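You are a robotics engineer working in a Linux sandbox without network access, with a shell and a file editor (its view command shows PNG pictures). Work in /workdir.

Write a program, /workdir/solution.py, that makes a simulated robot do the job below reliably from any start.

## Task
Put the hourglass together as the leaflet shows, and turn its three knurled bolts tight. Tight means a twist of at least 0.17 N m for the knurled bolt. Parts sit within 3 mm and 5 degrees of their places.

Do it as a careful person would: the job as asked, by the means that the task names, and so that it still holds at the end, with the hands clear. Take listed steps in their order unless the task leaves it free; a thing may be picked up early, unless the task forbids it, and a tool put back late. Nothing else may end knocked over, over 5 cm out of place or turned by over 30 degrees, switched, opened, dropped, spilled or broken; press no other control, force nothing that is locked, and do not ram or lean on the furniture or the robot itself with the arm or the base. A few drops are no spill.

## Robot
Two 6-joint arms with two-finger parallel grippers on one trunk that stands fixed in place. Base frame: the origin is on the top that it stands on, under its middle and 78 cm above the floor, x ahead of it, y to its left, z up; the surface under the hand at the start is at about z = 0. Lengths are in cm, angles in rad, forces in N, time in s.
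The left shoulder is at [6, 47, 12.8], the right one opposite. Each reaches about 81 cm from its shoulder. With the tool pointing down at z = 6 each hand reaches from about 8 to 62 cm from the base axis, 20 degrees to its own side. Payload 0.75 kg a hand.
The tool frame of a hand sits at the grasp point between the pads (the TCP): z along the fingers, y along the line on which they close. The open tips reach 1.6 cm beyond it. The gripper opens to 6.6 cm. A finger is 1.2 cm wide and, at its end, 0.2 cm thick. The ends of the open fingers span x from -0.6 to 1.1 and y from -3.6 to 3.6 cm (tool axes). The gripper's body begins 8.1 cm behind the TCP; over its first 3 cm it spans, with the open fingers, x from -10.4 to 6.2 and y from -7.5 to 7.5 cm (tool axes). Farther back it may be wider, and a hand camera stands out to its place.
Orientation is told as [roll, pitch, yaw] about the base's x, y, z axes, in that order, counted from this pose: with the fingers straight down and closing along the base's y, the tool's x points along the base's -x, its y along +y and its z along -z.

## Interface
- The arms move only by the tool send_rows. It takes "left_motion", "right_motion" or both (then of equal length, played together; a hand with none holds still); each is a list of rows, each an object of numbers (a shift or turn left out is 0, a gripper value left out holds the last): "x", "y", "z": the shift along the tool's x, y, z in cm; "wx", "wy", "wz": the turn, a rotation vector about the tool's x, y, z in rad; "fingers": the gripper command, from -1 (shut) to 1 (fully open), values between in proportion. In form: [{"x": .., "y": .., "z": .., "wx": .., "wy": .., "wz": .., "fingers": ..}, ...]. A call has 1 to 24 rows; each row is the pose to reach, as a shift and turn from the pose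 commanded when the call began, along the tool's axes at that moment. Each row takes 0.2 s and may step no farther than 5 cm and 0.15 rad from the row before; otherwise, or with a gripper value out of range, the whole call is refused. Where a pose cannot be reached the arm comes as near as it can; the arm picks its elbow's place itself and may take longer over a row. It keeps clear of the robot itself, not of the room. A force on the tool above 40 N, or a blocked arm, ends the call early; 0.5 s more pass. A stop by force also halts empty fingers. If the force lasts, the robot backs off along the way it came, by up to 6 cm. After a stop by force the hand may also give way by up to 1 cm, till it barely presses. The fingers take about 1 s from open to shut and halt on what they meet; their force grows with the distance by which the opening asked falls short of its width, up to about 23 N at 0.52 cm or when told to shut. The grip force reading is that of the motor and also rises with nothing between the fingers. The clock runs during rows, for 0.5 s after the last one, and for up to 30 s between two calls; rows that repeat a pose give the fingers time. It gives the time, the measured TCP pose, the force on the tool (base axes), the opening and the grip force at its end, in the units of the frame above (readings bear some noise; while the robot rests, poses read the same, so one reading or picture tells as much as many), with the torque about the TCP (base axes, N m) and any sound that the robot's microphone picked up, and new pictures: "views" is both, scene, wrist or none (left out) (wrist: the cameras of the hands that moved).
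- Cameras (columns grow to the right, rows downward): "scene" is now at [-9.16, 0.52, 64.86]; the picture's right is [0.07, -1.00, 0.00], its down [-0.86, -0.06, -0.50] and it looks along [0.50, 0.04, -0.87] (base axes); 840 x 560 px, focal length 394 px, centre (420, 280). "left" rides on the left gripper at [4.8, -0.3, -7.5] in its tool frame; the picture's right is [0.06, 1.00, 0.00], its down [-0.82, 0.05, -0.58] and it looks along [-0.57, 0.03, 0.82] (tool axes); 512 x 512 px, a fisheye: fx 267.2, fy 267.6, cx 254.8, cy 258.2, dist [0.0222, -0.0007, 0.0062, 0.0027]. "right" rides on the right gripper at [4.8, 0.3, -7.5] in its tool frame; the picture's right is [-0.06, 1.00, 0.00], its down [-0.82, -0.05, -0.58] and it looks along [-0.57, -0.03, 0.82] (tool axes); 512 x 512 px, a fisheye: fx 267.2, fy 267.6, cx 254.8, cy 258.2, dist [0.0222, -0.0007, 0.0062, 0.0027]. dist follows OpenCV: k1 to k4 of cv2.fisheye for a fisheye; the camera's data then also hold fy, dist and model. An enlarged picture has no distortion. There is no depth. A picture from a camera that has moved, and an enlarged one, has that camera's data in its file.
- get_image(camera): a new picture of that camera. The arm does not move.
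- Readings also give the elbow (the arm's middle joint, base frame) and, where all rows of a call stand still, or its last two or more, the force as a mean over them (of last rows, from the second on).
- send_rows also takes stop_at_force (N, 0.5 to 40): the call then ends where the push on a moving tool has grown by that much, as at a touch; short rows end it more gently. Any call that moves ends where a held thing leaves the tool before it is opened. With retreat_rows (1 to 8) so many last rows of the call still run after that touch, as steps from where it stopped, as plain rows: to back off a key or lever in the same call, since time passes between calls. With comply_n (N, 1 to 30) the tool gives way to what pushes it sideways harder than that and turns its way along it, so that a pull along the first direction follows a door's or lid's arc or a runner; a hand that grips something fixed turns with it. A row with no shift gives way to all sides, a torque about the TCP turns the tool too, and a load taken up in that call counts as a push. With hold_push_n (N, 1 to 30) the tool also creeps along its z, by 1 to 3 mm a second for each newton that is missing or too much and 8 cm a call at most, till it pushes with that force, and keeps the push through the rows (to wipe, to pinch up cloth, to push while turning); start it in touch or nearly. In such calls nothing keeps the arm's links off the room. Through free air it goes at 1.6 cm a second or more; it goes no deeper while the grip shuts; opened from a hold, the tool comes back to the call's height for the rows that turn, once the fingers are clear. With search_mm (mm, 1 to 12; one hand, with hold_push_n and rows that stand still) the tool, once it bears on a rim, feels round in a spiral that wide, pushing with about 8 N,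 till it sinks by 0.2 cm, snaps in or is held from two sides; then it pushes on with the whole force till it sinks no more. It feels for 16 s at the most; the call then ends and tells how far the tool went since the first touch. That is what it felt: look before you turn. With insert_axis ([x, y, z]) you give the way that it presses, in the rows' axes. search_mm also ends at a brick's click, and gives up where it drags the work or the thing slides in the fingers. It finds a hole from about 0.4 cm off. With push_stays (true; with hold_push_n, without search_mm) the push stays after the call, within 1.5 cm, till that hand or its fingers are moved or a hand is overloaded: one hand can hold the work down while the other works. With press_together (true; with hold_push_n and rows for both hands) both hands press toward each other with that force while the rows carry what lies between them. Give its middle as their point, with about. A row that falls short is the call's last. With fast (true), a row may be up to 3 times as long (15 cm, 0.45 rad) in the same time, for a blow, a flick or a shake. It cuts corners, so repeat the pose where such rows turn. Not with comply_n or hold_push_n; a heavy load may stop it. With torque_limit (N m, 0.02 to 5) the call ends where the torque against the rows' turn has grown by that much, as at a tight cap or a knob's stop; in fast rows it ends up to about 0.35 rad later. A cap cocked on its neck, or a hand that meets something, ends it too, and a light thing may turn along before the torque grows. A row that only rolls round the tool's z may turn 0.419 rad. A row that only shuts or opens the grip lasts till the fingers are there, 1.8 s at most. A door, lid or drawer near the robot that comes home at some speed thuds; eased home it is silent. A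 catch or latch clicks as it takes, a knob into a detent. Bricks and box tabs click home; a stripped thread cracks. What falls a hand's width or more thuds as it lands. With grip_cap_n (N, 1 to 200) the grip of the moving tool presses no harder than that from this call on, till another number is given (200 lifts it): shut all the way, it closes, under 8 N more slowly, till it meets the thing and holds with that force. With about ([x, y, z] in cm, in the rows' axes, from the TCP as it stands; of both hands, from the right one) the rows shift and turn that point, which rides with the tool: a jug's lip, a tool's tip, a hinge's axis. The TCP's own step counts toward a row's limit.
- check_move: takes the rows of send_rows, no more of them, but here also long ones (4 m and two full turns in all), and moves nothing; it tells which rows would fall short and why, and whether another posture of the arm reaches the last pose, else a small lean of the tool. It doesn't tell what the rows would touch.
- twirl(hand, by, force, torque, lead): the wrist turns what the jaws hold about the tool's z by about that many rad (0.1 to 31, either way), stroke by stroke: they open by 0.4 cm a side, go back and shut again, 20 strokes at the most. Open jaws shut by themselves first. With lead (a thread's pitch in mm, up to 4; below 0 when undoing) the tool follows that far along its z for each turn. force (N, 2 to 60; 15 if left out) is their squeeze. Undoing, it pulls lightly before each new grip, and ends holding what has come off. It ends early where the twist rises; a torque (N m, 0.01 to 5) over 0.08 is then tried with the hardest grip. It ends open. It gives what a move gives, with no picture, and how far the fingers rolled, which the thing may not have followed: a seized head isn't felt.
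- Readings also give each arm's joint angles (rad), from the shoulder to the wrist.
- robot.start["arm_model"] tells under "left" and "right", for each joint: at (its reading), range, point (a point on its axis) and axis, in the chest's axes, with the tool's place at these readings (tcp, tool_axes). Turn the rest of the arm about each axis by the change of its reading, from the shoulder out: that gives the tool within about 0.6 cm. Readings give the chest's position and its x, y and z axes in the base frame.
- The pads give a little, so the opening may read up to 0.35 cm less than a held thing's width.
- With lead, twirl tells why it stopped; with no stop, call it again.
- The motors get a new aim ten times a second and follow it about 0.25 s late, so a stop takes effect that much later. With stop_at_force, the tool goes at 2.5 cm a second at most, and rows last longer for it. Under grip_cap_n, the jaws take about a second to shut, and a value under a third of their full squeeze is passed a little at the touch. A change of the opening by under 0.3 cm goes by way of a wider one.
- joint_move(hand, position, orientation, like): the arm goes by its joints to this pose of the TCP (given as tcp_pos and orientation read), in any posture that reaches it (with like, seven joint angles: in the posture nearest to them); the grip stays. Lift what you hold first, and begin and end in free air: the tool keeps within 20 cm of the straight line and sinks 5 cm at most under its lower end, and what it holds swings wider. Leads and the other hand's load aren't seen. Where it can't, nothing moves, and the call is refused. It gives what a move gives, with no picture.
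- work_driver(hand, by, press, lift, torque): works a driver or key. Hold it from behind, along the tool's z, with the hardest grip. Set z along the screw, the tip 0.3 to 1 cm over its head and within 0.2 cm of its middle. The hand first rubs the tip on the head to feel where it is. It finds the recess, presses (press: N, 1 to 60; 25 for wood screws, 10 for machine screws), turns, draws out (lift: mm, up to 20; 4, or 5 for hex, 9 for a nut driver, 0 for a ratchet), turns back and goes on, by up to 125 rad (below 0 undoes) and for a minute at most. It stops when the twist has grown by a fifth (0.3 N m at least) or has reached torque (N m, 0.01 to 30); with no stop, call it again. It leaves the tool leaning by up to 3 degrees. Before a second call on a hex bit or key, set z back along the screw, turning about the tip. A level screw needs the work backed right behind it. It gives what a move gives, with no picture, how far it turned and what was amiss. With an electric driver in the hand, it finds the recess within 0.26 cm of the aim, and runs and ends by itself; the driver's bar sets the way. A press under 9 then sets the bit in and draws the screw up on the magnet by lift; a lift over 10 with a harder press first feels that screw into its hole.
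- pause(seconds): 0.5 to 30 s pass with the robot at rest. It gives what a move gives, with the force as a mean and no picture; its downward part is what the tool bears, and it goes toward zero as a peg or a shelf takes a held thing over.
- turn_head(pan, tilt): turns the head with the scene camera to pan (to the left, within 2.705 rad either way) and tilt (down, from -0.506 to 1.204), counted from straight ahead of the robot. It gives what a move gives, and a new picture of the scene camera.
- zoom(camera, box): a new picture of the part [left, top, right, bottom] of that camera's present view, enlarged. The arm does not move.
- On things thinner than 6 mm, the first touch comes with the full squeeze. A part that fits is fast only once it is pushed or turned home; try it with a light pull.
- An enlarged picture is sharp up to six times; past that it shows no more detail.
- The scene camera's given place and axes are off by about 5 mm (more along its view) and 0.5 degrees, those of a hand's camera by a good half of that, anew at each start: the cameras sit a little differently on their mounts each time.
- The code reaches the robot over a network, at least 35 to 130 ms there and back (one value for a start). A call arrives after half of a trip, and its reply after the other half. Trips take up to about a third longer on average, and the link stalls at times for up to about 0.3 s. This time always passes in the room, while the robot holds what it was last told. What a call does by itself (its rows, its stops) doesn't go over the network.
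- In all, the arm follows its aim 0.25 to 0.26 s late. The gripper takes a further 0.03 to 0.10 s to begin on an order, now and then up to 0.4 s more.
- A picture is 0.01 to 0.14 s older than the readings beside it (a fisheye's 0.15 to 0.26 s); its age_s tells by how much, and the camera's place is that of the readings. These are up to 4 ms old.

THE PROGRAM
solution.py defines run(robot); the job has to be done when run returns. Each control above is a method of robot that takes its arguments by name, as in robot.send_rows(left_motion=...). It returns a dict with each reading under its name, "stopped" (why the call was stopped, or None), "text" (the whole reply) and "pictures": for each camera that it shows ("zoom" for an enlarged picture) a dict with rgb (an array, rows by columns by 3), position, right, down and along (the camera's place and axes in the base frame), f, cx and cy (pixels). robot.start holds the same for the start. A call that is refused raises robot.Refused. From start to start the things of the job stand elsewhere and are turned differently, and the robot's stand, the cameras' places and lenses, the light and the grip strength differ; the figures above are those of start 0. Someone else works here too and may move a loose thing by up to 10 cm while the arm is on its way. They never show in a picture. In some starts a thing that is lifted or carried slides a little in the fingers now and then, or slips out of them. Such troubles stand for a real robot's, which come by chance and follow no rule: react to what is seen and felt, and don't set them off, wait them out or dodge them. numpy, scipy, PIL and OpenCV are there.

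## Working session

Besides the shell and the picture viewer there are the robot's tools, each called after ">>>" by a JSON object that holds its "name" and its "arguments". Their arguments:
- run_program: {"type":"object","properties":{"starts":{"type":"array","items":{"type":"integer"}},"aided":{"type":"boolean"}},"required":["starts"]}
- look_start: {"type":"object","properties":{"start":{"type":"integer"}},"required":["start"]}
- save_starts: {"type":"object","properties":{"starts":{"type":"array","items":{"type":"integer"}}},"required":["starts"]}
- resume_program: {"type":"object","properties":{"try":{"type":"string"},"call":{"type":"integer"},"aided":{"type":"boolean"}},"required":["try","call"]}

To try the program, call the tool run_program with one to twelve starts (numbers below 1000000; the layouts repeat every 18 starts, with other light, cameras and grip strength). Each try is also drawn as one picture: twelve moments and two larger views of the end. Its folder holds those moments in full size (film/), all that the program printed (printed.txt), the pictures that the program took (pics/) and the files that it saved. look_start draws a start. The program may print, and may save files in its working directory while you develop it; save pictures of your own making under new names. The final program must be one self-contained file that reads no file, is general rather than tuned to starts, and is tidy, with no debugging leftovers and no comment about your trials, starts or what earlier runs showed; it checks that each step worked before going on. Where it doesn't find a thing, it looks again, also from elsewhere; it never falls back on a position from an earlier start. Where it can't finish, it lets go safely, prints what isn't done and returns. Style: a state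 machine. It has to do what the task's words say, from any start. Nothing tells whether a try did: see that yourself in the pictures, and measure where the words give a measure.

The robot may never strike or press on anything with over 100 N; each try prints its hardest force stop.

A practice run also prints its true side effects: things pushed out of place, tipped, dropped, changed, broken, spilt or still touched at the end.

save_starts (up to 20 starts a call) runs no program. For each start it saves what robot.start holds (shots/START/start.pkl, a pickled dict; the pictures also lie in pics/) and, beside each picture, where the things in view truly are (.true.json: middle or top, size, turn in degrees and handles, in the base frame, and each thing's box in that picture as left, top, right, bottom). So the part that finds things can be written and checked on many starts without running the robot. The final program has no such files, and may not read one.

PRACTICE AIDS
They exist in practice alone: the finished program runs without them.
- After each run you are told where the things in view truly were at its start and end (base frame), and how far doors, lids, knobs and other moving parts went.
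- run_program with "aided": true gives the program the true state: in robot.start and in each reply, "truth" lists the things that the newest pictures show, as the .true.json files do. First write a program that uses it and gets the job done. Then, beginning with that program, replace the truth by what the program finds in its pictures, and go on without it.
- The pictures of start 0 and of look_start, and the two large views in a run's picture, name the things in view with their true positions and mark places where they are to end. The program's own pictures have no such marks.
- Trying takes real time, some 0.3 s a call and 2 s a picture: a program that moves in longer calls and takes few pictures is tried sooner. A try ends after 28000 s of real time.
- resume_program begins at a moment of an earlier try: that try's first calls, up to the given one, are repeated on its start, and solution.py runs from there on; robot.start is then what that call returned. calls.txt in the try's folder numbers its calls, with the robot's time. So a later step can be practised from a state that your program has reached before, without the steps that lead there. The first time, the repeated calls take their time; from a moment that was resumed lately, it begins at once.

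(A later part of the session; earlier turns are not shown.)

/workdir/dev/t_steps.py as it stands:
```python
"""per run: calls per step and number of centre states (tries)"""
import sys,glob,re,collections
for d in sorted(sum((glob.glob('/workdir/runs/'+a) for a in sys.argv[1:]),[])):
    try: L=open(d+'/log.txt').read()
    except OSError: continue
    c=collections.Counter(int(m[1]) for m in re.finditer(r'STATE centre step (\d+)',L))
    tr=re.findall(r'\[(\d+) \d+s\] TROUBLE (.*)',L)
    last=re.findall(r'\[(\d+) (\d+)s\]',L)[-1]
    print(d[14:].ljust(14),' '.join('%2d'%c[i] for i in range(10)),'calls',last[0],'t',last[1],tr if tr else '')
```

>>> {"name": "run_program", "arguments": {"starts": [22,35,18,23,4,1,3,6,8,9,12,13], "aided": true}}

```text
start 22: the program ran to its end; ended at 1238 s after 674 calls; force stops 0; side effects: none; picture: runs/026_start22/film.png
truly, at the start (base frame, cm): hourglass base middle [28.0, -2.4, 1.3], turned -93.0 degrees; dark cork ring middle [7.4, 13.1, 0.9], turned 78.0 degrees; dark cork ring middle [25.6, 32.8, 0.9], turned -46.0 degrees; sand glass middle [41.2, 35.2, 5.6], turned 1.0 degrees; walnut pillar middle [29.3, 23.1, 8.2], turned -128.0 degrees; walnut pillar middle [34.0, 19.5, 8.2], turned -128.0 degrees; walnut pillar middle [38.8, 15.8, 8.2], turned -128.0 degrees; three-armed top plate middle [43.3, -12.1, 0.6], turned 100.0 degrees; knurled bolt middle [15.1, -19.1, 8.5], turned -80.0 degrees; knurled bolt middle [21.0, -18.0, 8.5], turned -80.0 degrees; knurled bolt middle [26.9, -17.0, 8.5], turned -80.0 degrees; bolt block middle [20.9, -18.0, 2.0], turned -80.0 degrees; peg board middle [31.6, 16.3, 2.0], turned -128.0 degrees; rolled green yoga mat middle [52.5, -33.8, 6.1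], its own corners [[83.0, -30.7, 5.6], [22.0, -30.7, 5.5], [22.0, -45.2, 6.1], [83.0, -45.2, 6.2]], 11% lying open; leaflet middle [66.7, 1.4, 13.3], turned -92.0 degrees
truly, at the end (base frame, cm): hourglass base middle [28.0, -2.4, 1.3], turned -94.0 degrees; dark cork ring middle [28.0, -2.4, 2.6], turned 104.0 degrees; dark cork ring middle [28.1, -2.5, 13.3], turned 26.0 degrees; sand glass middle [28.0, -2.5, 8.0], turned -48.0 degrees; walnut pillar middle [32.6, -2.6, 8.4], turned 156.0 degrees; walnut pillar middle [25.5, -6.2, 8.4], turned -85.0 degrees; walnut pillar middle [26.0, 1.7, 8.4], turned -144.0 degrees; three-armed top plate middle [27.3, -3.4, 14.8], turned 147.0 degrees; knurled bolt middle [18.1, -19.6, 6.3], turned 126.0 degrees; knurled bolt middle [26.0, 1.7, 9.6], turned -67.0 degrees; knurled bolt middle [32.6, -2.7, 9.6], turned -51.0 degrees; bolt block middle [20.9, -18.0, 2.0], turned -80.0 degrees; rolled green yoga mat middle [52.5, -33.8, 6.1], its own corners [[83.0, -30.7, 5.6], [22.0, -30.8, 5.4], [22.0, -45.2, 6.1], [83.0, -45.2, 6.2]], 11% lying open; peg board middle [31.5, 16.1, 2.0], turned -128.0 degrees; flaxseed eye pillow middle [27.6, -57.5, 1.2]; cork yoga block middle [47.0, -60.0, 3.8], turned -2.0 degrees
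setback at the bolt 2: dropped on purpose
setback at the bolt 3: the knurled bolt is not where it was
setback at the bolt 3: no knurled bolt is to be seen
setback at the bolt 3: no knurled bolt is to be seen
setback at the bolt 3: no knurled bolt is to be seen
setback at the bolt 3: no knurled bolt is to be seen
setback at the bolt 3: no knurled bolt is to be seen
setback at the bolt 3: no knurled bolt is to be seen
not done: the bolt 3 is not in place; bolt 1 is not tight; bolt 2 is not tight; bolt 3 is not tight
calls 674 cpu 188 MB 225

start 35: the program ran to its end; ended at 1349 s after 725 calls; force stops 0; side effects: none; picture: runs/026_start35/film.png
truly, at the start (base frame, cm): hourglass base middle [30.2, -2.3, 1.3], turned -91.0 degrees; dark cork ring middle [36.7, 25.4, 0.9], turned -36.0 degrees; dark cork ring middle [17.1, -4.2, 0.9], turned -27.0 degrees; sand glass middle [23.5, 39.1, 5.6], turned 25.0 degrees; walnut pillar middle [13.3, 21.8, 8.2], turned -97.0 degrees; walnut pillar middle [19.3, 21.1, 8.2], turned -97.0 degrees; walnut pillar middle [25.2, 20.3, 8.2], turned -97.0 degrees; three-armed top plate middle [45.6, 0.4, 0.6], turned -107.0 degrees; knurled bolt middle [28.8, -14.6, 8.5], turned -109.0 degrees; knurled bolt middle [34.5, -16.6, 8.5], turned -109.0 degrees; knurled bolt middle [40.2, -18.5, 8.5], turned -109.0 degrees; bolt block middle [34.4, -16.4, 2.0], turned -109.0 degrees; peg board middle [18.8, 17.1, 2.0], turned -97.0 degrees; rolled green yoga mat middle [52.5, -33.8, 6.1], its own corners [[83.0, -30.7, 5.6], [22.0, -30.7, 5.5], [22.0, -45.2, 6.1], [83.0, -45.2, 6.2]], 11% lying open; leaflet middle [66.1, 3.1, 13.3], turned -94.0 degrees
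truly, at the end (base frame, cm): hourglass base middle [30.2, -2.3, 1.3], turned -91.0 degrees; dark cork ring middle [30.2, -2.3, 13.3], turned -51.0 degrees; dark cork ring middle [30.2, -2.3, 2.6], turned -43.0 degrees; sand glass middle [30.2, -2.3, 8.0], turned 68.0 degrees; walnut pillar middle [34.9, -2.4, 8.4], turned 146.0 degrees; walnut pillar middle [27.8, -6.2, 8.4], turned 15.0 degrees; walnut pillar middle [28.0, 1.8, 8.4], turned -100.0 degrees; three-armed top plate middle [31.4, -2.3, 14.8], turned -91.0 degrees; knurled bolt middle [21.4, -15.2, 3.1], turned -78.0 degrees; knurled bolt middle [34.8, -2.4, 9.6], turned -80.0 degrees; knurled bolt middle [28.0, 1.8, 9.6], turned -81.0 degrees; bolt block middle [34.4, -16.5, 2.0], turned -109.0 degrees; rolled green yoga mat middle [52.5, -33.8, 6.1], its own corners [[83.0, -30.7, 5.6], [22.0, -30.7, 5.5], [22.0, -45.2, 6.1], [83.0, -45.2, 6.2]], 11% lying open; peg board middle [18.8, 17.1, 2.0], turned -97.0 degrees; flaxseed eye pillow middle [27.6, -57.5, 1.2]; cork yoga block middle [47.0, -60.0, 3.8], turned -2.0 degrees
setback at the pillar 1: the left arm stopped short: stopped in row 18 (left hand): the held thing left the tool; the commanded pose is now the measured one
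setback at the pillar 3: no clear way for the left arm
setback at the bolt 1: dropped on purpose
setback at the bolt 3: the knurled bolt is not where it was
setback at the bolt 3: the knurled bolt is not where it was
setback at the bolt 3: the knurled bolt is not where it was
setback at the bolt 3: the knurled bolt is not where it was
setback at the bolt 3: the knurled bolt is not where it was
setback at the bolt 3: the knurled bolt is not where it was
setback at the bolt 3: the knurled bolt is not where it was
not done: the bolt 3 is not in place; bolt 1 is not tight; bolt 2 is not tight; bolt 3 is not tight
calls 725 cpu 162 MB 207

start 18: the program ran to its end; ended at 1280 s after 834 calls; force stops 0; side effects: none; picture: runs/026_start18/film.png
truly, at the start (base frame, cm): hourglass base middle [28.3, -5.4, 1.3], turned -87.0 degrees; dark cork ring middle [8.9, 7.6, 0.9], turned -57.0 degrees; dark cork ring middle [38.9, 26.8, 0.9], turned -47.0 degrees; sand glass middle [16.8, 27.3, 5.6], turned -3.0 degrees; walnut pillar middle [28.7, 18.1, 8.2], turned -86.0 degrees; walnut pillar middle [34.6, 18.5, 8.2], turned -86.0 degrees; walnut pillar middle [40.6, 18.9, 8.2], turned -86.0 degrees; three-armed top plate middle [45.0, -10.7, 0.6], turned -49.0 degrees; knurled bolt middle [21.6, -27.3, 8.5], turned -74.0 degrees; knurled bolt middle [27.3, -25.7, 8.5], turned -74.0 degrees; knurled bolt middle [33.1, -24.1, 8.5], turned -74.0 degrees; peg board middle [34.9, 14.5, 2.0], turned -86.0 degrees; bolt block middle [27.2, -25.7, 2.0], turned -74.0 degrees; rolled green yoga mat middle [52.5, -38.8, 6.1], its own corners [[83.0, -35.7, 5.6], [22.0, -35.7, 5.5], [22.0, -50.2, 6.1], [83.0, -50.2, 6.2]], 11% lying open; leaflet middle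 [67.4, -4.1, 13.3], turned -82.0 degrees
truly, at the end (base frame, cm): hourglass base middle [27.9, -5.2, 1.3], turned -93.0 degrees; dark cork ring middle [27.9, -5.2, 2.6], turned -45.0 degrees; dark cork ring middle [27.9, -5.2, 13.3], turned -86.0 degrees; sand glass middle [27.9, -5.3, 8.0], turned -65.0 degrees; walnut pillar middle [32.5, -5.4, 8.4], turned -162.0 degrees; walnut pillar middle [25.8, -1.1, 8.4], turned -105.0 degrees; walnut pillar middle [25.5, -9.1, 8.4], turned -103.0 degrees; three-armed top plate middle [29.1, -5.2, 14.8], turned -92.0 degrees; knurled bolt middle [25.4, -9.1, 9.1], turned -41.0 degrees; knurled bolt middle [25.8, -1.1, 9.1], turned -35.0 degrees; knurled bolt middle [32.5, -5.4, 9.1], turned -33.0 degrees; bolt block middle [27.2, -25.7, 2.0], turned -74.0 degrees; rolled green yoga mat middle [52.5, -38.8, 6.1], its own corners [[83.0, -35.7, 5.6], [22.0, -35.7, 5.5], [22.0, -50.2, 6.1], [83.0, -50.2, 6.2]], 11% lying open; peg board middle [34.9, 14.5, 2.0], turned -86.0 degrees; flaxseed eye pillow middle [27.6, -62.5, 1.2]; hand towel middle [54.1, 47.0, 0.3], its own corners [[29.7, 61.5, 0.4], [29.5, 33.8, 0.4], [77.7, 33.1, 0.4], [77.9, 60.7, 0.3]], 100% lying open
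done; the bolts took 0.28, 0.28, 0.38 N m
calls 834 cpu 140 MB 200

start 23: the program ran to its end; ended at 1567 s after 952 calls; force stops 0; side effects: none; picture: runs/026_start23/film.png
truly, at the start (base frame, cm): hourglass base middle [26.5, -2.7, 1.3], turned -93.0 degrees; dark cork ring middle [11.4, 33.3, 0.9], turned -153.0 degrees; dark cork ring middle [34.7, 35.3, 0.9], turned 159.0 degrees; sand glass middle [27.0, 12.8, 6.1], turned -77.0 degrees; walnut pillar middle [23.9, 19.8, 8.2], turned -77.0 degrees; walnut pillar middle [29.7, 21.1, 8.2], turned -77.0 degrees; walnut pillar middle [35.6, 22.4, 8.2], turned -77.0 degrees; three-armed top plate middle [46.4, -17.3, 0.6], turned 44.0 degrees; knurled bolt middle [15.3, -19.0, 8.5], turned -79.0 degrees; knurled bolt middle [21.2, -17.9, 8.5], turned -79.0 degrees; knurled bolt middle [27.1, -16.8, 8.5], turned -79.0 degrees; peg board middle [30.6, 17.2, 2.0], turned -77.0 degrees; bolt block middle [21.0, -17.8, 2.0], turned -79.0 degrees; rolled green yoga mat middle [52.5, -33.8, 6.1], its own corners [[83.0, -30.7, 5.6], [22.0, -30.7, 5.5], [22.0, -45.2, 6.1], [83.0, -45.2, 6.2]], 11% lying open; leaflet middle [67.7, -2.4, 13.3], turned -95.0 degrees
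truly, at the end (base frame, cm): hourglass base middle [26.1, -2.5, 1.3], turned -96.0 degrees; dark cork ring middle [26.2, -2.5, 13.3], turned 81.0 degrees; dark cork ring middle [26.2, -2.5, 2.6], turned -179.0 degrees; sand glass middle [26.2, -2.5, 8.0], turned -84.0 degrees; walnut pillar middle [30.7, -3.0, 8.4], turned -144.0 degrees; walnut pillar middle [24.3, 1.7, 8.4], turned -100.0 degrees; walnut pillar middle [23.4, -6.2, 8.4], turned -125.0 degrees; three-armed top plate middle [25.4, -3.4, 14.8], turned 144.0 degrees; knurled bolt middle [30.7, -3.0, 9.1], turned -67.0 degrees; knurled bolt middle [23.4, -6.2, 9.1], turned -66.0 degrees; knurled bolt middle [24.3, 1.7, 9.1], turned -136.0 degrees; bolt block middle [21.0, -17.9, 2.0], turned -79.0 degrees; rolled green yoga mat middle [52.5, -33.8, 6.1], its own corners [[83.0, -30.7, 5.6], [22.0, -30.7, 5.5], [22.0, -45.2, 6.1], [83.0, -45.2, 6.2]], 11% lying open; peg board middle [30.7, 17.2, 2.0], turned -78.0 degrees; flaxseed eye pillow middle [27.6, -57.5, 1.2]; cork yoga block middle [47.0, -60.0, 3.8], turned -2.0 degrees
setback at the pillar 3: dropped on purpose
setback at the pillar 3: no clear way for the left arm
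setback at the bolt 2: the right arm stopped short: stopped in row 12 (right hand): the held thing left the tool; the commanded pose is now the measured one
done; the bolts took 0.28, 0.32, 0.30 N m
calls 952 cpu 195 MB 207

start 4: the program ran to its end; ended at 1434 s after 900 calls; force stops 0; side effects: none; picture: runs/026_start4/film.png
truly, at the start (base frame, cm): hourglass base middle [28.0, -2.4, 1.3], turned -93.0 degrees; dark cork ring middle [7.4, 13.1, 0.9], turned 78.0 degrees; dark cork ring middle [25.6, 32.8, 0.9], turned -46.0 degrees; sand glass middle [41.2, 35.2, 5.6], turned 1.0 degrees; walnut pillar middle [29.3, 23.1, 8.2], turned -128.0 degrees; walnut pillar middle [34.0, 19.5, 8.2], turned -128.0 degrees; walnut pillar middle [38.8, 15.8, 8.2], turned -128.0 degrees; three-armed top plate middle [43.3, -12.1, 0.6], turned 100.0 degrees; knurled bolt middle [15.1, -19.1, 8.5], turned -80.0 degrees; knurled bolt middle [21.0, -18.0, 8.5], turned -80.0 degrees; knurled bolt middle [26.9, -17.0, 8.5], turned -80.0 degrees; bolt block middle [20.9, -18.0, 2.0], turned -80.0 degrees; peg board middle [31.6, 16.3, 2.0], turned -128.0 degrees; rolled green yoga mat middle [52.5, -33.8, 6.1], its own corners [[83.0, -30.7, 5.6], [22.0, -30.7, 5.5], [22.0, -45.2, 6.1], [83.0, -45.2, 6.2]], 11% lying open; leaflet middle [66.7, 1.4, 13.3], turned -92.0 degrees; hand towel middle [54.1, 52.0, 0.3], its own corners [[29.7, 66.5, 0.4], [29.5, 38.8, 0.4], [77.7, 38.1, 0.4], [77.9, 65.7, 0.3]], 100% lying open
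truly, at the end (base frame, cm): hourglass base middle [28.1, -2.1, 1.3], turned -105.0 degrees; dark cork ring middle [28.1, -2.1, 2.6], turned 94.0 degrees; dark cork ring middle [28.1, -2.2, 13.3], turned 14.0 degrees; sand glass middle [28.1, -2.2, 8.0], turned -60.0 degrees; walnut pillar middle [32.6, -3.3, 8.4], turned 141.0 degrees; walnut pillar middle [24.8, -5.4, 8.4], turned -97.0 degrees; walnut pillar middle [26.9, 2.3, 8.4], turned -163.0 degrees; three-armed top plate middle [27.3, -2.9, 14.8], turned 135.0 degrees; knurled bolt middle [26.9, 2.3, 9.1], turned -55.0 degrees; knurled bolt middle [24.9, -5.4, 9.1], turned 124.0 degrees; knurled bolt middle [32.6, -3.3, 9.1], turned -35.0 degrees; bolt block middle [20.9, -18.0, 2.0], turned -79.0 degrees; rolled green yoga mat middle [52.5, -33.8, 6.1], its own corners [[83.0, -30.7, 5.6], [22.0, -30.7, 5.5], [22.0, -45.2, 6.1], [83.0, -45.2, 6.2]], 11% lying open; peg board middle [31.6, 16.3, 2.0], turned -128.0 degrees; flaxseed eye pillow middle [27.6, -57.5, 1.2]; cork yoga block middle [47.0, -60.0, 3.8], turned -2.0 degrees
setback at the bolt 3: dropped on purpose
done; the bolts took 0.31, 0.31, 0.28 N m
calls 900 cpu 157 MB 207

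start 1: the program ran to its end; ended at 1447 s after 898 calls; force stops 0; side effects: none; picture: runs/026_start1/film.png
truly, at the start (base frame, cm): hourglass base middle [29.4, -1.1, 1.3], turned -89.0 degrees; dark cork ring middle [35.7, 31.3, 0.9], turned 4.0 degrees; dark cork ring middle [17.0, 11.8, 0.9], turned 17.0 degrees; sand glass middle [17.9, 30.4, 5.6], turned 133.0 degrees; walnut pillar middle [26.8, 19.5, 8.2], turned -97.0 degrees; walnut pillar middle [32.7, 18.8, 8.2], turned -97.0 degrees; walnut pillar middle [38.7, 18.1, 8.2], turned -97.0 degrees; three-armed top plate middle [46.2, -3.3, 0.6], turned -93.0 degrees; knurled bolt middle [14.7, -15.5, 8.5], turned -96.0 degrees; knurled bolt middle [20.7, -16.2, 8.5], turned -96.0 degrees; knurled bolt middle [26.6, -16.8, 8.5], turned -96.0 degrees; peg board middle [32.3, 14.8, 2.0], turned -97.0 degrees; bolt block middle [20.5, -16.0, 2.0], turned -96.0 degrees; rolled green yoga mat middle [52.5, -33.8, 6.1], its own corners [[83.0, -30.7, 5.6], [22.0, -30.7, 5.5], [22.0, -45.2, 6.1], [83.0, -45.2, 6.2]], 11% lying open; leaflet middle [66.8, 0.7, 13.3], turned -96.0 degrees
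truly, at the end (base frame, cm): hourglass base middle [29.5, -1.2, 1.3], turned -94.0 degrees; dark cork ring middle [29.5, -1.3, 13.3], turned -31.0 degrees; dark cork ring middle [29.5, -1.3, 2.6], turned 26.0 degrees; sand glass middle [29.5, -1.3, 8.0], turned -172.0 degrees; walnut pillar middle [27.5, 2.9, 8.4], turned -110.0 degrees; walnut pillar middle [26.9, -5.1, 8.4], turned -53.0 degrees; walnut pillar middle [34.0, -1.6, 8.4], turned 154.0 degrees; three-armed top plate middle [30.6, -1.3, 14.8], turned -95.0 degrees; knurled bolt middle [34.0, -1.6, 9.1], turned 134.0 degrees; knurled bolt middle [27.5, 2.9, 9.1], turned -62.0 degrees; knurled bolt middle [26.9, -5.0, 9.1], turned -79.0 degrees; rolled green yoga mat middle [52.5, -33.8, 6.1], its own corners [[83.0, -30.7, 5.6], [22.0, -30.7, 5.5], [22.0, -45.2, 6.1], [83.0, -45.2, 6.2]], 11% lying open; bolt block middle [20.5, -16.1, 2.0], turned -96.0 degrees; flaxseed eye pillow middle [27.6, -57.5, 1.2]; peg board middle [32.1, 14.9, 2.0], turned -97.0 degrees; cork yoga block middle [47.0, -60.0, 3.8], turned -2.0 degrees
setback at the pillar 1: dropped on purpose
done; the bolts took 0.34, 0.28, 0.37 N m
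calls 898 cpu 179 MB 207

start 3: the program ran to its end; ended at 2556 s after 1539 calls; force stops 0; side effects: none; picture: runs/026_start3/film.png
truly, at the start (base frame, cm): hourglass base middle [29.7, -6.3, 1.3], turned -83.0 degrees; dark cork ring middle [14.8, -10.3, 0.9], turned 142.0 degrees; dark cork ring middle [42.9, 26.1, 0.9], turned -87.0 degrees; sand glass middle [15.8, 6.2, 5.6], turned 14.0 degrees; walnut pillar middle [28.2, 14.4, 8.2], turned -86.0 degrees; walnut pillar middle [34.1, 14.8, 8.2], turned -86.0 degrees; walnut pillar middle [40.1, 15.2, 8.2], turned -86.0 degrees; three-armed top plate middle [45.4, -5.5, 0.6], turned -172.0 degrees; knurled bolt middle [28.6, -25.2, 8.5], turned -78.0 degrees; knurled bolt middle [34.5, -23.9, 8.5], turned -78.0 degrees; knurled bolt middle [40.4, -22.7, 8.5], turned -78.0 degrees; bolt block middle [34.3, -23.9, 2.0], turned -78.0 degrees; peg board middle [34.4, 10.8, 2.0], turned -86.0 degrees; rolled green yoga mat middle [52.5, -38.8, 6.1], its own corners [[83.0, -35.7, 5.6], [22.0, -35.7, 5.5], [22.0, -50.2, 6.1], [83.0, -50.2, 6.2]], 11% lying open; leaflet middle [67.9, -7.4, 13.3], turned -83.0 degrees
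truly, at the end (base frame, cm): hourglass base middle [27.7, -5.6, 1.3], turned -95.0 degrees; dark cork ring middle [27.6, -5.7, 2.6], turned 107.0 degrees; dark cork ring middle [27.6, -5.8, 13.3], turned -137.0 degrees; sand glass middle [27.6, -5.7, 8.0], turned -19.0 degrees; walnut pillar middle [32.2, -6.1, 8.4], turned -137.0 degrees; walnut pillar middle [25.7, -1.5, 8.4], turned -134.0 degrees; walnut pillar middle [25.0, -9.4, 8.4], turned 28.0 degrees; three-armed top plate middle [27.0, -6.6, 14.8], turned 144.0 degrees; knurled bolt middle [25.7, -1.5, 9.1], turned -39.0 degrees; knurled bolt middle [25.0, -9.4, 9.1], turned -58.0 degrees; knurled bolt middle [32.2, -6.0, 9.1], turned -50.0 degrees; bolt block middle [34.3, -23.9, 2.0], turned -78.0 degrees; rolled green yoga mat middle [52.5, -38.8, 6.1], its own corners [[83.0, -35.7, 5.6], [22.0, -35.7, 5.5], [22.0, -50.2, 6.1], [83.0, -50.2, 6.2]], 11% lying open; flaxseed eye pillow middle [27.6, -62.5, 1.2]; peg board middle [34.5, 10.9, 2.0], turned -86.0 degrees; hand towel middle [54.1, 47.0, 0.3], its own corners [[29.7, 61.5, 0.4], [29.5, 33.8, 0.4], [77.7, 33.1, 0.4], [77.9, 60.7, 0.3]], 100% lying open
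setback at the pillar 2: dropped on purpose
setback at the pillar 2: the pillar does not go in
setback at the pillar 2: the left arm did not get where it was sent
setback at the pillar 2: the left arm stopped short: stopped in row 8 (left hand): the arm was blocked (forearm on something outside); the commanded pose is now the measured one
setback at the pillar 3: no clear way for the left arm
setback at the pillar 3: the left arm stopped short: stopped in row 16 (left hand): the held thing left the tool; the commanded pose is now the measured one
setback at the pillar 3: no clear way for the left arm
setback at the pillar 3: no clear way for the left arm
done; the bolts took 0.29, 0.31, 0.25 N m
calls 1539 cpu 338 MB 213

start 6: the program ran to its end; ended at 1476 s after 903 calls; force stops 0; side effects: none; picture: runs/026_start6/film.png
truly, at the start (base frame, cm): hourglass base middle [24.2, -5.7, 1.3], turned -177.0 degrees; dark cork ring middle [35.5, 29.2, 0.9], turned 46.0 degrees; dark cork ring middle [21.5, 15.3, 0.9], turned 116.0 degrees; sand glass middle [14.0, 25.6, 5.6], turned -44.0 degrees; walnut pillar middle [31.6, 15.0, 8.2], turned -82.0 degrees; walnut pillar middle [37.5, 15.8, 8.2], turned -82.0 degrees; walnut pillar middle [43.5, 16.7, 8.2], turned -82.0 degrees; three-armed top plate middle [44.6, -8.2, 0.6], turned -84.0 degrees; knurled bolt middle [26.3, -26.3, 8.5], turned -78.0 degrees; knurled bolt middle [32.1, -25.1, 8.5], turned -78.0 degrees; knurled bolt middle [38.0, -23.9, 8.5], turned -78.0 degrees; bolt block middle [32.0, -25.0, 2.0], turned -78.0 degrees; peg board middle [38.1, 11.9, 2.0], turned -82.0 degrees; rolled green yoga mat middle [52.5, -38.8, 6.1], its own corners [[83.0, -35.7, 5.6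], [22.0, -35.7, 5.5], [22.0, -50.2, 6.1], [83.0, -50.2, 6.2]], 11% lying open; leaflet middle [68.7, -4.5, 13.3], turned -82.0 degrees
truly, at the end (base frame, cm): hourglass base middle [24.2, -5.7, 1.3], turned -179.0 degrees; dark cork ring middle [24.2, -5.8, 13.3], turned -94.0 degrees; dark cork ring middle [24.2, -5.8, 2.6], turned 89.0 degrees; sand glass middle [24.1, -5.8, 8.0], turned -12.0 degrees; walnut pillar middle [28.1, -3.4, 8.4], turned -154.0 degrees; walnut pillar middle [20.2, -3.5, 8.4], turned -82.0 degrees; walnut pillar middle [24.3, -10.3, 8.4], turned -126.0 degrees; three-armed top plate middle [25.2, -5.1, 14.8], turned -59.0 degrees; knurled bolt middle [28.2, -3.4, 9.1], turned -50.0 degrees; knurled bolt middle [20.2, -3.5, 9.1], turned -19.0 degrees; knurled bolt middle [24.3, -10.3, 9.1], turned -18.0 degrees; bolt block middle [31.9, -25.0, 2.0], turned -78.0 degrees; rolled green yoga mat middle [52.5, -38.8, 6.1], its own corners [[83.0, -35.7, 5.6], [22.0, -35.7, 5.5], [22.0, -50.2, 6.1], [83.0, -50.2, 6.2]], 11% lying open; peg board middle [38.1, 11.9, 2.0], turned -82.0 degrees; flaxseed eye pillow middle [27.6, -62.5, 1.2]; hand towel middle [54.1, 47.0, 0.3], its own corners [[29.7, 61.5, 0.4], [29.5, 33.8, 0.4], [77.7, 33.1, 0.4], [77.9, 60.7, 0.3]], 100% lying open
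setback at the lower ring: dropped on purpose
setback at the upper ring: dropped on purpose
done; the bolts took 0.30, 0.31, 0.33 N m
calls 903 cpu 173 MB 214

start 8: the program ran to its end; ended at 1429 s after 903 calls; force stops 0; side effects: none; picture: runs/026_start8/film.png
truly, at the start (base frame, cm): hourglass base middle [28.6, -1.1, 1.3], turned -87.0 degrees; dark cork ring middle [15.6, 20.4, 0.9], turned -53.0 degrees; dark cork ring middle [30.3, 29.4, 0.9], turned 88.0 degrees; sand glass middle [16.4, -2.7, 5.6], turned -83.0 degrees; walnut pillar middle [25.4, 20.7, 8.2], turned -95.0 degrees; walnut pillar middle [31.4, 20.2, 8.2], turned -95.0 degrees; walnut pillar middle [37.4, 19.7, 8.2], turned -95.0 degrees; three-armed top plate middle [48.4, 0.5, 0.6], turned -16.0 degrees; knurled bolt middle [19.6, -17.0, 8.5], turned -78.0 degrees; knurled bolt middle [25.5, -15.7, 8.5], turned -78.0 degrees; knurled bolt middle [31.4, -14.5, 8.5], turned -78.0 degrees; bolt block middle [25.4, -15.6, 2.0], turned -78.0 degrees; peg board middle [31.1, 16.2, 2.0], turned -95.0 degrees; hand towel middle [54.1, 52.0, 0.3], its own corners [[29.7, 66.5, 0.4], [29.5, 38.8, 0.4], [77.7, 38.1, 0.4], [77.9, 65.7, 0.3]], 100% lying open; rolled green yoga mat middle [52.5, -33.8, 6.1], its own corners [[83.0, -30.7, 5.6], [22.0, -30.7, 5.5], [22.0, -45.2, 6.1], [83.0, -45.2, 6.2]], 11% lying open; leaflet middle [68.5, 1.2, 13.3], turned -91.0 degrees
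truly, at the end (base frame, cm): hourglass base middle [28.7, -1.5, 1.3], turned -91.0 degrees; dark cork ring middle [28.7, -1.5, 2.6], turned -54.0 degrees; dark cork ring middle [28.7, -1.5, 13.3], turned 163.0 degrees; sand glass middle [28.7, -1.5, 8.0], turned -50.0 degrees; walnut pillar middle [33.3, -1.6, 8.4], turned 176.0 degrees; walnut pillar middle [26.4, 2.6, 8.4], turned -125.0 degrees; walnut pillar middle [26.3, -5.4, 8.4], turned -50.0 degrees; three-armed top plate middle [28.1, -0.4, 14.8], turned 29.0 degrees; knurled bolt middle [33.3, -1.5, 9.1], turned -46.0 degrees; knurled bolt middle [26.5, 2.6, 9.1], turned -59.0 degrees; knurled bolt middle [26.3, -5.4, 9.1], turned -53.0 degrees; rolled green yoga mat middle [52.5, -33.8, 6.1], its own corners [[83.0, -30.7, 5.6], [22.0, -30.7, 5.5], [22.0, -45.2, 6.1], [83.0, -45.2, 6.2]], 11% lying open; bolt block middle [25.4, -15.7, 2.0], turned -78.0 degrees; peg board middle [31.0, 16.2, 2.0], turned -95.0 degrees; flaxseed eye pillow middle [27.6, -57.5, 1.2]; cork yoga block middle [47.0, -60.0, 3.8], turned -2.0 degrees
setback at the sand glass: dropped on purpose
done; the bolts took 0.33, 0.28, 0.25 N m
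calls 903 cpu 166 MB 202

start 9: the program ran to its end; ended at 1359 s after 873 calls; force stops 0; side effects: none; picture: runs/026_start9/film.png
truly, at the start (base frame, cm): hourglass base middle [27.8, -6.1, 1.3], turned -73.0 degrees; dark cork ring middle [46.7, 2.4, 0.9], turned 106.0 degrees; dark cork ring middle [45.7, 25.0, 0.9], turned 44.0 degrees; sand glass middle [14.3, 3.3, 5.6], turned 92.0 degrees; walnut pillar middle [25.7, 14.3, 8.2], turned -83.0 degrees; walnut pillar middle [31.7, 15.0, 8.2], turned -83.0 degrees; walnut pillar middle [37.6, 15.8, 8.2], turned -83.0 degrees; three-armed top plate middle [45.4, -17.9, 0.6], turned -6.0 degrees; knurled bolt middle [22.2, -19.3, 8.5], turned -102.0 degrees; knurled bolt middle [28.0, -20.5, 8.5], turned -102.0 degrees; knurled bolt middle [33.9, -21.7, 8.5], turned -102.0 degrees; bolt block middle [27.9, -20.4, 2.0], turned -102.0 degrees; peg board middle [32.2, 11.0, 2.0], turned -83.0 degrees; rolled green yoga mat middle [52.5, -38.8, 6.1], its own corners [[83.0, -35.7, 5.6], [22.0, -35.7, 5.5], [22.0, -50.2, 6.1], [83.0, -50.2, 6.2]], 11% lying open; leaflet middle [66.2, -2.0, 13.3], turned -95.0 degrees
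truly, at the end (base frame, cm): hourglass base middle [27.2, -5.8, 1.3], turned -81.0 degrees; dark cork ring middle [27.2, -5.7, 13.3], turned 113.0 degrees; dark cork ring middle [27.1, -5.8, 2.6], turned -9.0 degrees; sand glass middle [27.2, -5.8, 8.0], turned 91.0 degrees; walnut pillar middle [31.7, -5.2, 8.4], turned -161.0 degrees; walnut pillar middle [24.3, -2.2, 8.4], turned -91.0 degrees; walnut pillar middle [25.5, -10.1, 8.4], turned -109.0 degrees; three-armed top plate middle [28.3, -5.7, 14.8], turned -82.0 degrees; knurled bolt middle [31.7, -5.1, 9.1], turned -80.0 degrees; knurled bolt middle [24.3, -2.2, 9.1], turned -67.0 degrees; knurled bolt middle [25.5, -10.1, 9.1], turned -68.0 degrees; bolt block middle [27.9, -20.4, 2.0], turned -102.0 degrees; rolled green yoga mat middle [52.5, -38.8, 6.1], its own corners [[83.0, -35.7, 5.6], [22.0, -35.7, 5.5], [22.0, -50.2, 6.1], [83.0, -50.2, 6.2]], 11% lying open; flaxseed eye pillow middle [27.6, -62.5, 1.2]; peg board middle [32.2, 11.1, 2.0], turned -83.0 degrees; hand towel middle [54.1, 47.0, 0.3], its own corners [[29.7, 61.5, 0.4], [29.5, 33.8, 0.4], [77.7, 33.1, 0.4], [77.9, 60.7, 0.3]], 100% lying open
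setback at the sand glass: dropped on purpose
done; the bolts took 0.28, 0.27, 0.33 N m
calls 873 cpu 152 MB 211

start 12: the program ran to its end; ended at 1543 s after 985 calls; force stops 0; side effects: none; picture: runs/026_start12/film.png
truly, at the start (base frame, cm): hourglass base middle [30.0, -2.0, 1.3], turned -90.0 degrees; dark cork ring middle [35.1, 33.9, 0.9], turned -5.0 degrees; dark cork ring middle [25.9, 13.3, 0.9], turned -99.0 degrees; sand glass middle [17.1, 2.6, 5.6], turned -53.0 degrees; walnut pillar middle [34.6, 18.5, 8.2], turned -91.0 degrees; walnut pillar middle [40.6, 18.4, 8.2], turned -91.0 degrees; walnut pillar middle [46.6, 18.4, 8.2], turned -91.0 degrees; three-armed top plate middle [45.7, -2.0, 0.6], turned -37.0 degrees; knurled bolt middle [15.2, -20.8, 8.5], turned -65.0 degrees; knurled bolt middle [20.6, -18.2, 8.5], turned -65.0 degrees; knurled bolt middle [26.0, -15.6, 8.5], turned -65.0 degrees; peg board middle [40.5, 14.4, 2.0], turned -91.0 degrees; bolt block middle [20.4, -18.2, 2.0], turned -65.0 degrees; rolled green yoga mat middle [52.5, -33.8, 6.1], its own corners [[83.0, -30.7, 5.6], [22.0, -30.7, 5.5], [22.0, -45.2, 6.1], [83.0, -45.2, 6.2]], 11% lying open; leaflet middle [67.0, 4.3, 13.3], turned -97.0 degrees
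truly, at the end (base frame, cm): hourglass base middle [29.7, -3.2, 1.3], turned -92.0 degrees; dark cork ring middle [29.8, -3.2, 13.3], turned 8.0 degrees; dark cork ring middle [29.7, -3.2, 2.6], turned -115.0 degrees; sand glass middle [29.8, -3.2, 8.0], turned -69.0 degrees; walnut pillar middle [34.3, -3.3, 8.4], turned -163.0 degrees; walnut pillar middle [27.6, 0.9, 8.4], turned -97.0 degrees; walnut pillar middle [27.3, -7.1, 8.4], turned -72.0 degrees; three-armed top plate middle [30.9, -3.2, 14.8], turned 88.0 degrees; knurled bolt middle [27.3, -7.1, 9.1], turned -61.0 degrees; knurled bolt middle [27.5, 0.9, 9.1], turned -25.0 degrees; knurled bolt middle [34.3, -3.4, 9.1], turned -111.0 degrees; bolt block middle [20.5, -18.3, 2.0], turned -64.0 degrees; rolled green yoga mat middle [52.5, -33.8, 6.1], its own corners [[83.0, -30.7, 5.6], [22.0, -30.7, 5.5], [22.0, -45.2, 6.1], [83.0, -45.2, 6.2]], 11% lying open; flaxseed eye pillow middle [27.6, -57.5, 1.2]; peg board middle [40.4, 14.6, 2.0], turned -91.0 degrees; cork yoga block middle [47.0, -60.0, 3.8], turned -2.0 degrees
setback at the top plate: dropped on purpose
done; the bolts took 0.30, 0.30, 0.36 N m
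calls 985 cpu 171 MB 207

start 13: the program ran to its end; ended at 1548 s after 980 calls; force stops 0; side effects: none; picture: runs/026_start13/film.png
truly, at the start (base frame, cm): hourglass base middle [29.1, -7.1, 1.3], turned -70.0 degrees; dark cork ring middle [12.7, -14.6, 0.9], turned -177.0 degrees; dark cork ring middle [15.6, 7.8, 0.9], turned -171.0 degrees; sand glass middle [32.3, 24.1, 5.6], turned -128.0 degrees; walnut pillar middle [25.3, 13.8, 8.2], turned -81.0 degrees; walnut pillar middle [31.3, 14.7, 8.2], turned -81.0 degrees; walnut pillar middle [37.2, 15.7, 8.2], turned -81.0 degrees; three-armed top plate middle [46.2, -10.3, 0.6], turned -83.0 degrees; knurled bolt middle [20.3, -22.9, 8.5], turned -78.0 degrees; knurled bolt middle [26.2, -21.6, 8.5], turned -78.0 degrees; knurled bolt middle [32.0, -20.4, 8.5], turned -78.0 degrees; bolt block middle [26.0, -21.6, 2.0], turned -78.0 degrees; peg board middle [31.9, 10.8, 2.0], turned -81.0 degrees; rolled green yoga mat middle [52.5, -38.8, 6.1], its own corners [[83.0, -35.7, 5.6], [22.0, -35.7, 5.5], [22.0, -50.2, 6.1], [83.0, -50.2, 6.2]], 11% lying open; leaflet middle [66.6, 1.8, 13.3], turned -100.0 degrees
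truly, at the end (base frame, cm): hourglass base middle [27.2, -6.6, 1.3], turned -79.0 degrees; dark cork ring middle [27.2, -6.7, 2.6], turned 163.0 degrees; dark cork ring middle [27.1, -6.7, 13.3], turned 171.0 degrees; sand glass middle [27.2, -6.7, 8.0], turned -161.0 degrees; walnut pillar middle [31.7, -5.7, 8.4], turned -156.0 degrees; walnut pillar middle [24.2, -3.1, 8.4], turned -83.0 degrees; walnut pillar middle [25.8, -11.0, 8.4], turned -138.0 degrees; three-armed top plate middle [28.4, -6.4, 14.8], turned -79.0 degrees; knurled bolt middle [31.7, -5.7, 9.1], turned -85.0 degrees; knurled bolt middle [24.1, -3.2, 9.1], turned -38.0 degrees; knurled bolt middle [25.7, -11.0, 9.1], turned -169.0 degrees; bolt block middle [26.0, -21.6, 2.0], turned -78.0 degrees; rolled green yoga mat middle [52.5, -38.8, 6.1], its own corners [[83.0, -35.7, 5.6], [22.0, -35.7, 5.5], [22.0, -50.2, 6.1], [83.0, -50.2, 6.2]], 11% lying open; peg board middle [31.9, 10.8, 2.0], turned -81.0 degrees; flaxseed eye pillow middle [27.6, -62.5, 1.2]; hand towel middle [54.1, 47.0, 0.3], its own corners [[29.7, 61.5, 0.4], [29.5, 33.8, 0.4], [77.7, 33.1, 0.4], [77.9, 60.7, 0.3]], 100% lying open
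setback at the pillar 3: dropped on purpose
setback at the bolt 1: dropped on purpose
done; the bolts took 0.28, 0.27, 0.29 N m
calls 980 cpu 197 MB 214
```

```bash
cd /workdir; python3 dev/t_steps.py '026_*' | cut -c1-90; for s in 22 35 23 4 1 3 6 8 9 12 13; do echo == $s; grep -E "FAULT|NEWPOS|grasp " runs/026_start$s/log.txt | awk '/FAULT/{n=4} n>0{print; n--}' | cut -c1-150; done
```

```text
026_start1      1  1  1  1  1  1  1  1  1  1 calls 898 t 1447 [('160', 'dropped on purpose
026_start12     2  2  2  1  1  1  1  1  1  1 calls 985 t 1543 [('386', 'dropped on purpose
026_start13     1  1  1  2  1  1  1  1  1  1 calls 980 t 1548 [('280', 'dropped on purpose
026_start18     1  1  1  2  1  1  1  1  1  1 calls 834 t 1280 
026_start22     1  1  1  2  1  2  1  1  1  0 calls 674 t 1238 [('440', 'dropped on purpose
026_start23     1  1  1  1  1  1  1  1  2  1 calls 952 t 1567 [('267', 'dropped on purpose
026_start3      1  2  2  1 28  1  1  1  1  1 calls 1539 t 2556 [('264', 'dropped on purpos
026_start35     1  1  1  1  1  1  1  1  1  0 calls 725 t 1349 [('166', 'the left arm stopp
026_start4      1  1  1  2  1  1  1  1  1  1 calls 900 t 1434 [('471', 'dropped on purpose
026_start6      1  1  1  1  1  1  1  1  1  1 calls 903 t 1476 [('46', 'dropped on purpose'
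026_start8      1  1  1  1  1  2  1  1  1  1 calls 903 t 1429 [('86', 'dropped on purpose'
026_start9      2  1  1  1  1  1  1  1  1  1 calls 873 t 1358 [('112', 'dropped on purpose
== 22
[438 662s] FAULT drop knurled bolt 3 [ 17.3 -15.6  20. ]
[439 664s]   NEWPOS knurled bolt [ 18.1 -19.5   6.3] yaw 126.0 tilt 134
[469 727s]   grasp right knurled bolt 2 tool z [ 0.41  0.44 -0.8 ] q [ 1.22 -0.45  2.36 -0.36  0.68  0.73]
[511 810s]   NEWPOS knurled bolt [26.   1.7  9.6] yaw -67.0 tilt 0
== 35
[402 664s] FAULT drop knurled bolt 2 [ 29.6 -14.4  15.2]
[403 666s]   NEWPOS knurled bolt [ 21.4 -15.2   3.1] yaw -78.0 tilt 104
[434 729s]   grasp right knurled bolt 1 tool z [ 0.44  0.28 -0.85] q [ 0.88 -0.09  1.99 -0.25  0.77  0.47]
[472 804s]   NEWPOS knurled bolt [34.8 -2.4  9.6] yaw -80.0 tilt 0
== 23
[265 399s] FAULT drop pillar 1 [22.7 20.8 11. ]
[266 401s]   NEWPOS walnut pillar [27.2 21.7  2.5] yaw 53.0 tilt 90
[296 463s]   grasp left pillar 1 tool z [ 0.81  0.11 -0.57] q [ 1.55  0.2   2.47 -1.23  1.08 -1.62]
[357 589s]   NEWPOS walnut pillar [23.9 -6.6  8.4] yaw -121.0 tilt 180
== 4
[469 720s] FAULT drop knurled bolt 3 [ 23.1 -12.6  26.1]
[470 721s]   NEWPOS knurled bolt [21.3 -5.9  1.2] yaw -157.0 tilt 84
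[500 784s]   grasp left knurled bolt 3 tool z [ 0.29 -0.46 -0.84] q [ 1.39  0.33  1.99 -0.67  0.34 -2.65]
[543 874s]   NEWPOS knurled bolt [25.5 -6.3  9.6] yaw 109.0 tilt 0
== 1
[158 250s] FAULT drop pillar 1 [27.7 17.4 11.8]
[159 252s]   NEWPOS walnut pillar [27.3 17.6  8.2] yaw -93.0 tilt 0
[189 314s]   grasp left pillar 2 tool z [ 0.3  -0.18 -0.94] q [ 0.76  0.09  1.82 -0.11  0.9   0.3 ]
[231 387s]   NEWPOS walnut pillar [34.  -1.1  8.4] yaw 158.0 tilt 0
== 3
[262 368s] FAULT drop pillar 2 [30.   6.  13.4]
[263 370s]   NEWPOS walnut pillar [30.3  5.6  8.2] yaw -102.0 tilt 0
[296 441s]   grasp left pillar 3 tool z [ 0.33 -0.34 -0.88] q [ 0.73  0.09  1.87  0.08  0.66 -0.11]
[704 1113s]   NEWPOS walnut pillar [10.  16.8  0.9] yaw 89.0 tilt 90
== 6
[44 91s] FAULT drop cork ring 1 [16.7  4.4  6.8]
[45 93s]   NEWPOS dark cork ring [16.8  4.5  0.9] yaw 115.0 tilt 0
[78 166s]   grasp left cork ring 1 tool z [ 0.1  -0.17 -0.98] q [ 1.39  0.35  1.84 -0.16  0.73  0.41]
[90 200s]   NEWPOS leaflet [68.7 -4.5 13.3] yaw -82.0 tilt 0
[183 332s] FAULT drop cork ring 2 [23.   2.8 18.4]
[184 333s]   NEWPOS dark cork ring [21.7  7.8  0.9] yaw -36.0 tilt 180
[217 405s]   grasp right cork ring 2 tool z [ 0.02  0.3  -0.95] q [ 1.28  0.66  1.29  0.03  0.92 -0.32]
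[252 464s]   NEWPOS dark cork ring [24.2 -5.8 13.3] yaw -92.0 tilt 180
== 8
[84 146s] FAULT drop sand glass 1 [16.2 -2.4  8.4]
[116 212s]   grasp left sand glass 1 tool z [-0.08 -0.27 -0.96] q [ 1.33  0.38  1.45  0.16  1.   -0.5 ]
[148 263s]   NEWPOS sand glass [28.7 -1.2  8. ] yaw -46.0 tilt 0
[152 266s]   grasp left cork ring 2 tool z [-0.26 -0.15 -0.96] q [ 0.48  0.13  2.19  0.28  0.94 -2.25]
== 9
[110 176s] FAULT drop sand glass 1 [19.2 -0.5 11.5]
[111 178s]   NEWPOS sand glass [19.6 -0.6  5.6] yaw 84.0 tilt 0
[145 250s]   grasp right sand glass 1 tool z [-0.01  0.29 -0.96] q [ 1.26  0.28  1.59  0.13  0.97 -0.36]
[178 301s]   NEWPOS sand glass [27.9 -6.   8. ] yaw 100.0 tilt 0
== 12
[384 550s] FAULT drop top plate 1 [35.  -2.5 19.4]
[385 552s]   NEWPOS three-armed top plate [42.3 -7.4  0.6] yaw 169.0 tilt 180
[416 617s]   grasp right top plate 1 tool z [-0.22  0.19 -0.96] q [ 0.67  0.77  1.12  0.27  1.31 -1.9 ]
[451 681s]   NEWPOS three-armed top plate [31.2 -1.9 14.8] yaw 91.0 tilt 180
== 13
[278 410s] FAULT drop pillar 2 [33.  17.1 12.6]
[279 412s]   NEWPOS walnut pillar [33.5 17.   8.2] yaw -90.0 tilt 0
[312 482s]   grasp left pillar 2 tool z [ 0.23 -0.42 -0.88] q [ 0.77 -0.07  2.08  0.22  0.65 -0.44]
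[354 550s]   NEWPOS walnut pillar [ 28.3 -11.7   8.4] yaw -129.0 tilt 0
[414 646s] FAULT drop knurled bolt 2 [ 32.  -15.8  24.4]
[415 647s]   NEWPOS knurled bolt [ 39.4 -16.6   0.8] yaw 84.0 tilt 86
[448 716s]   grasp right knurled bolt 3 tool z [ 0.24  0.46 -0.85] q [ 1.01 -0.61  2.42  0.06  0.75 -0.08]
[495 804s]   NEWPOS knurled bolt [33.4 -5.6  9.6] yaw -90.0 tilt 0
```

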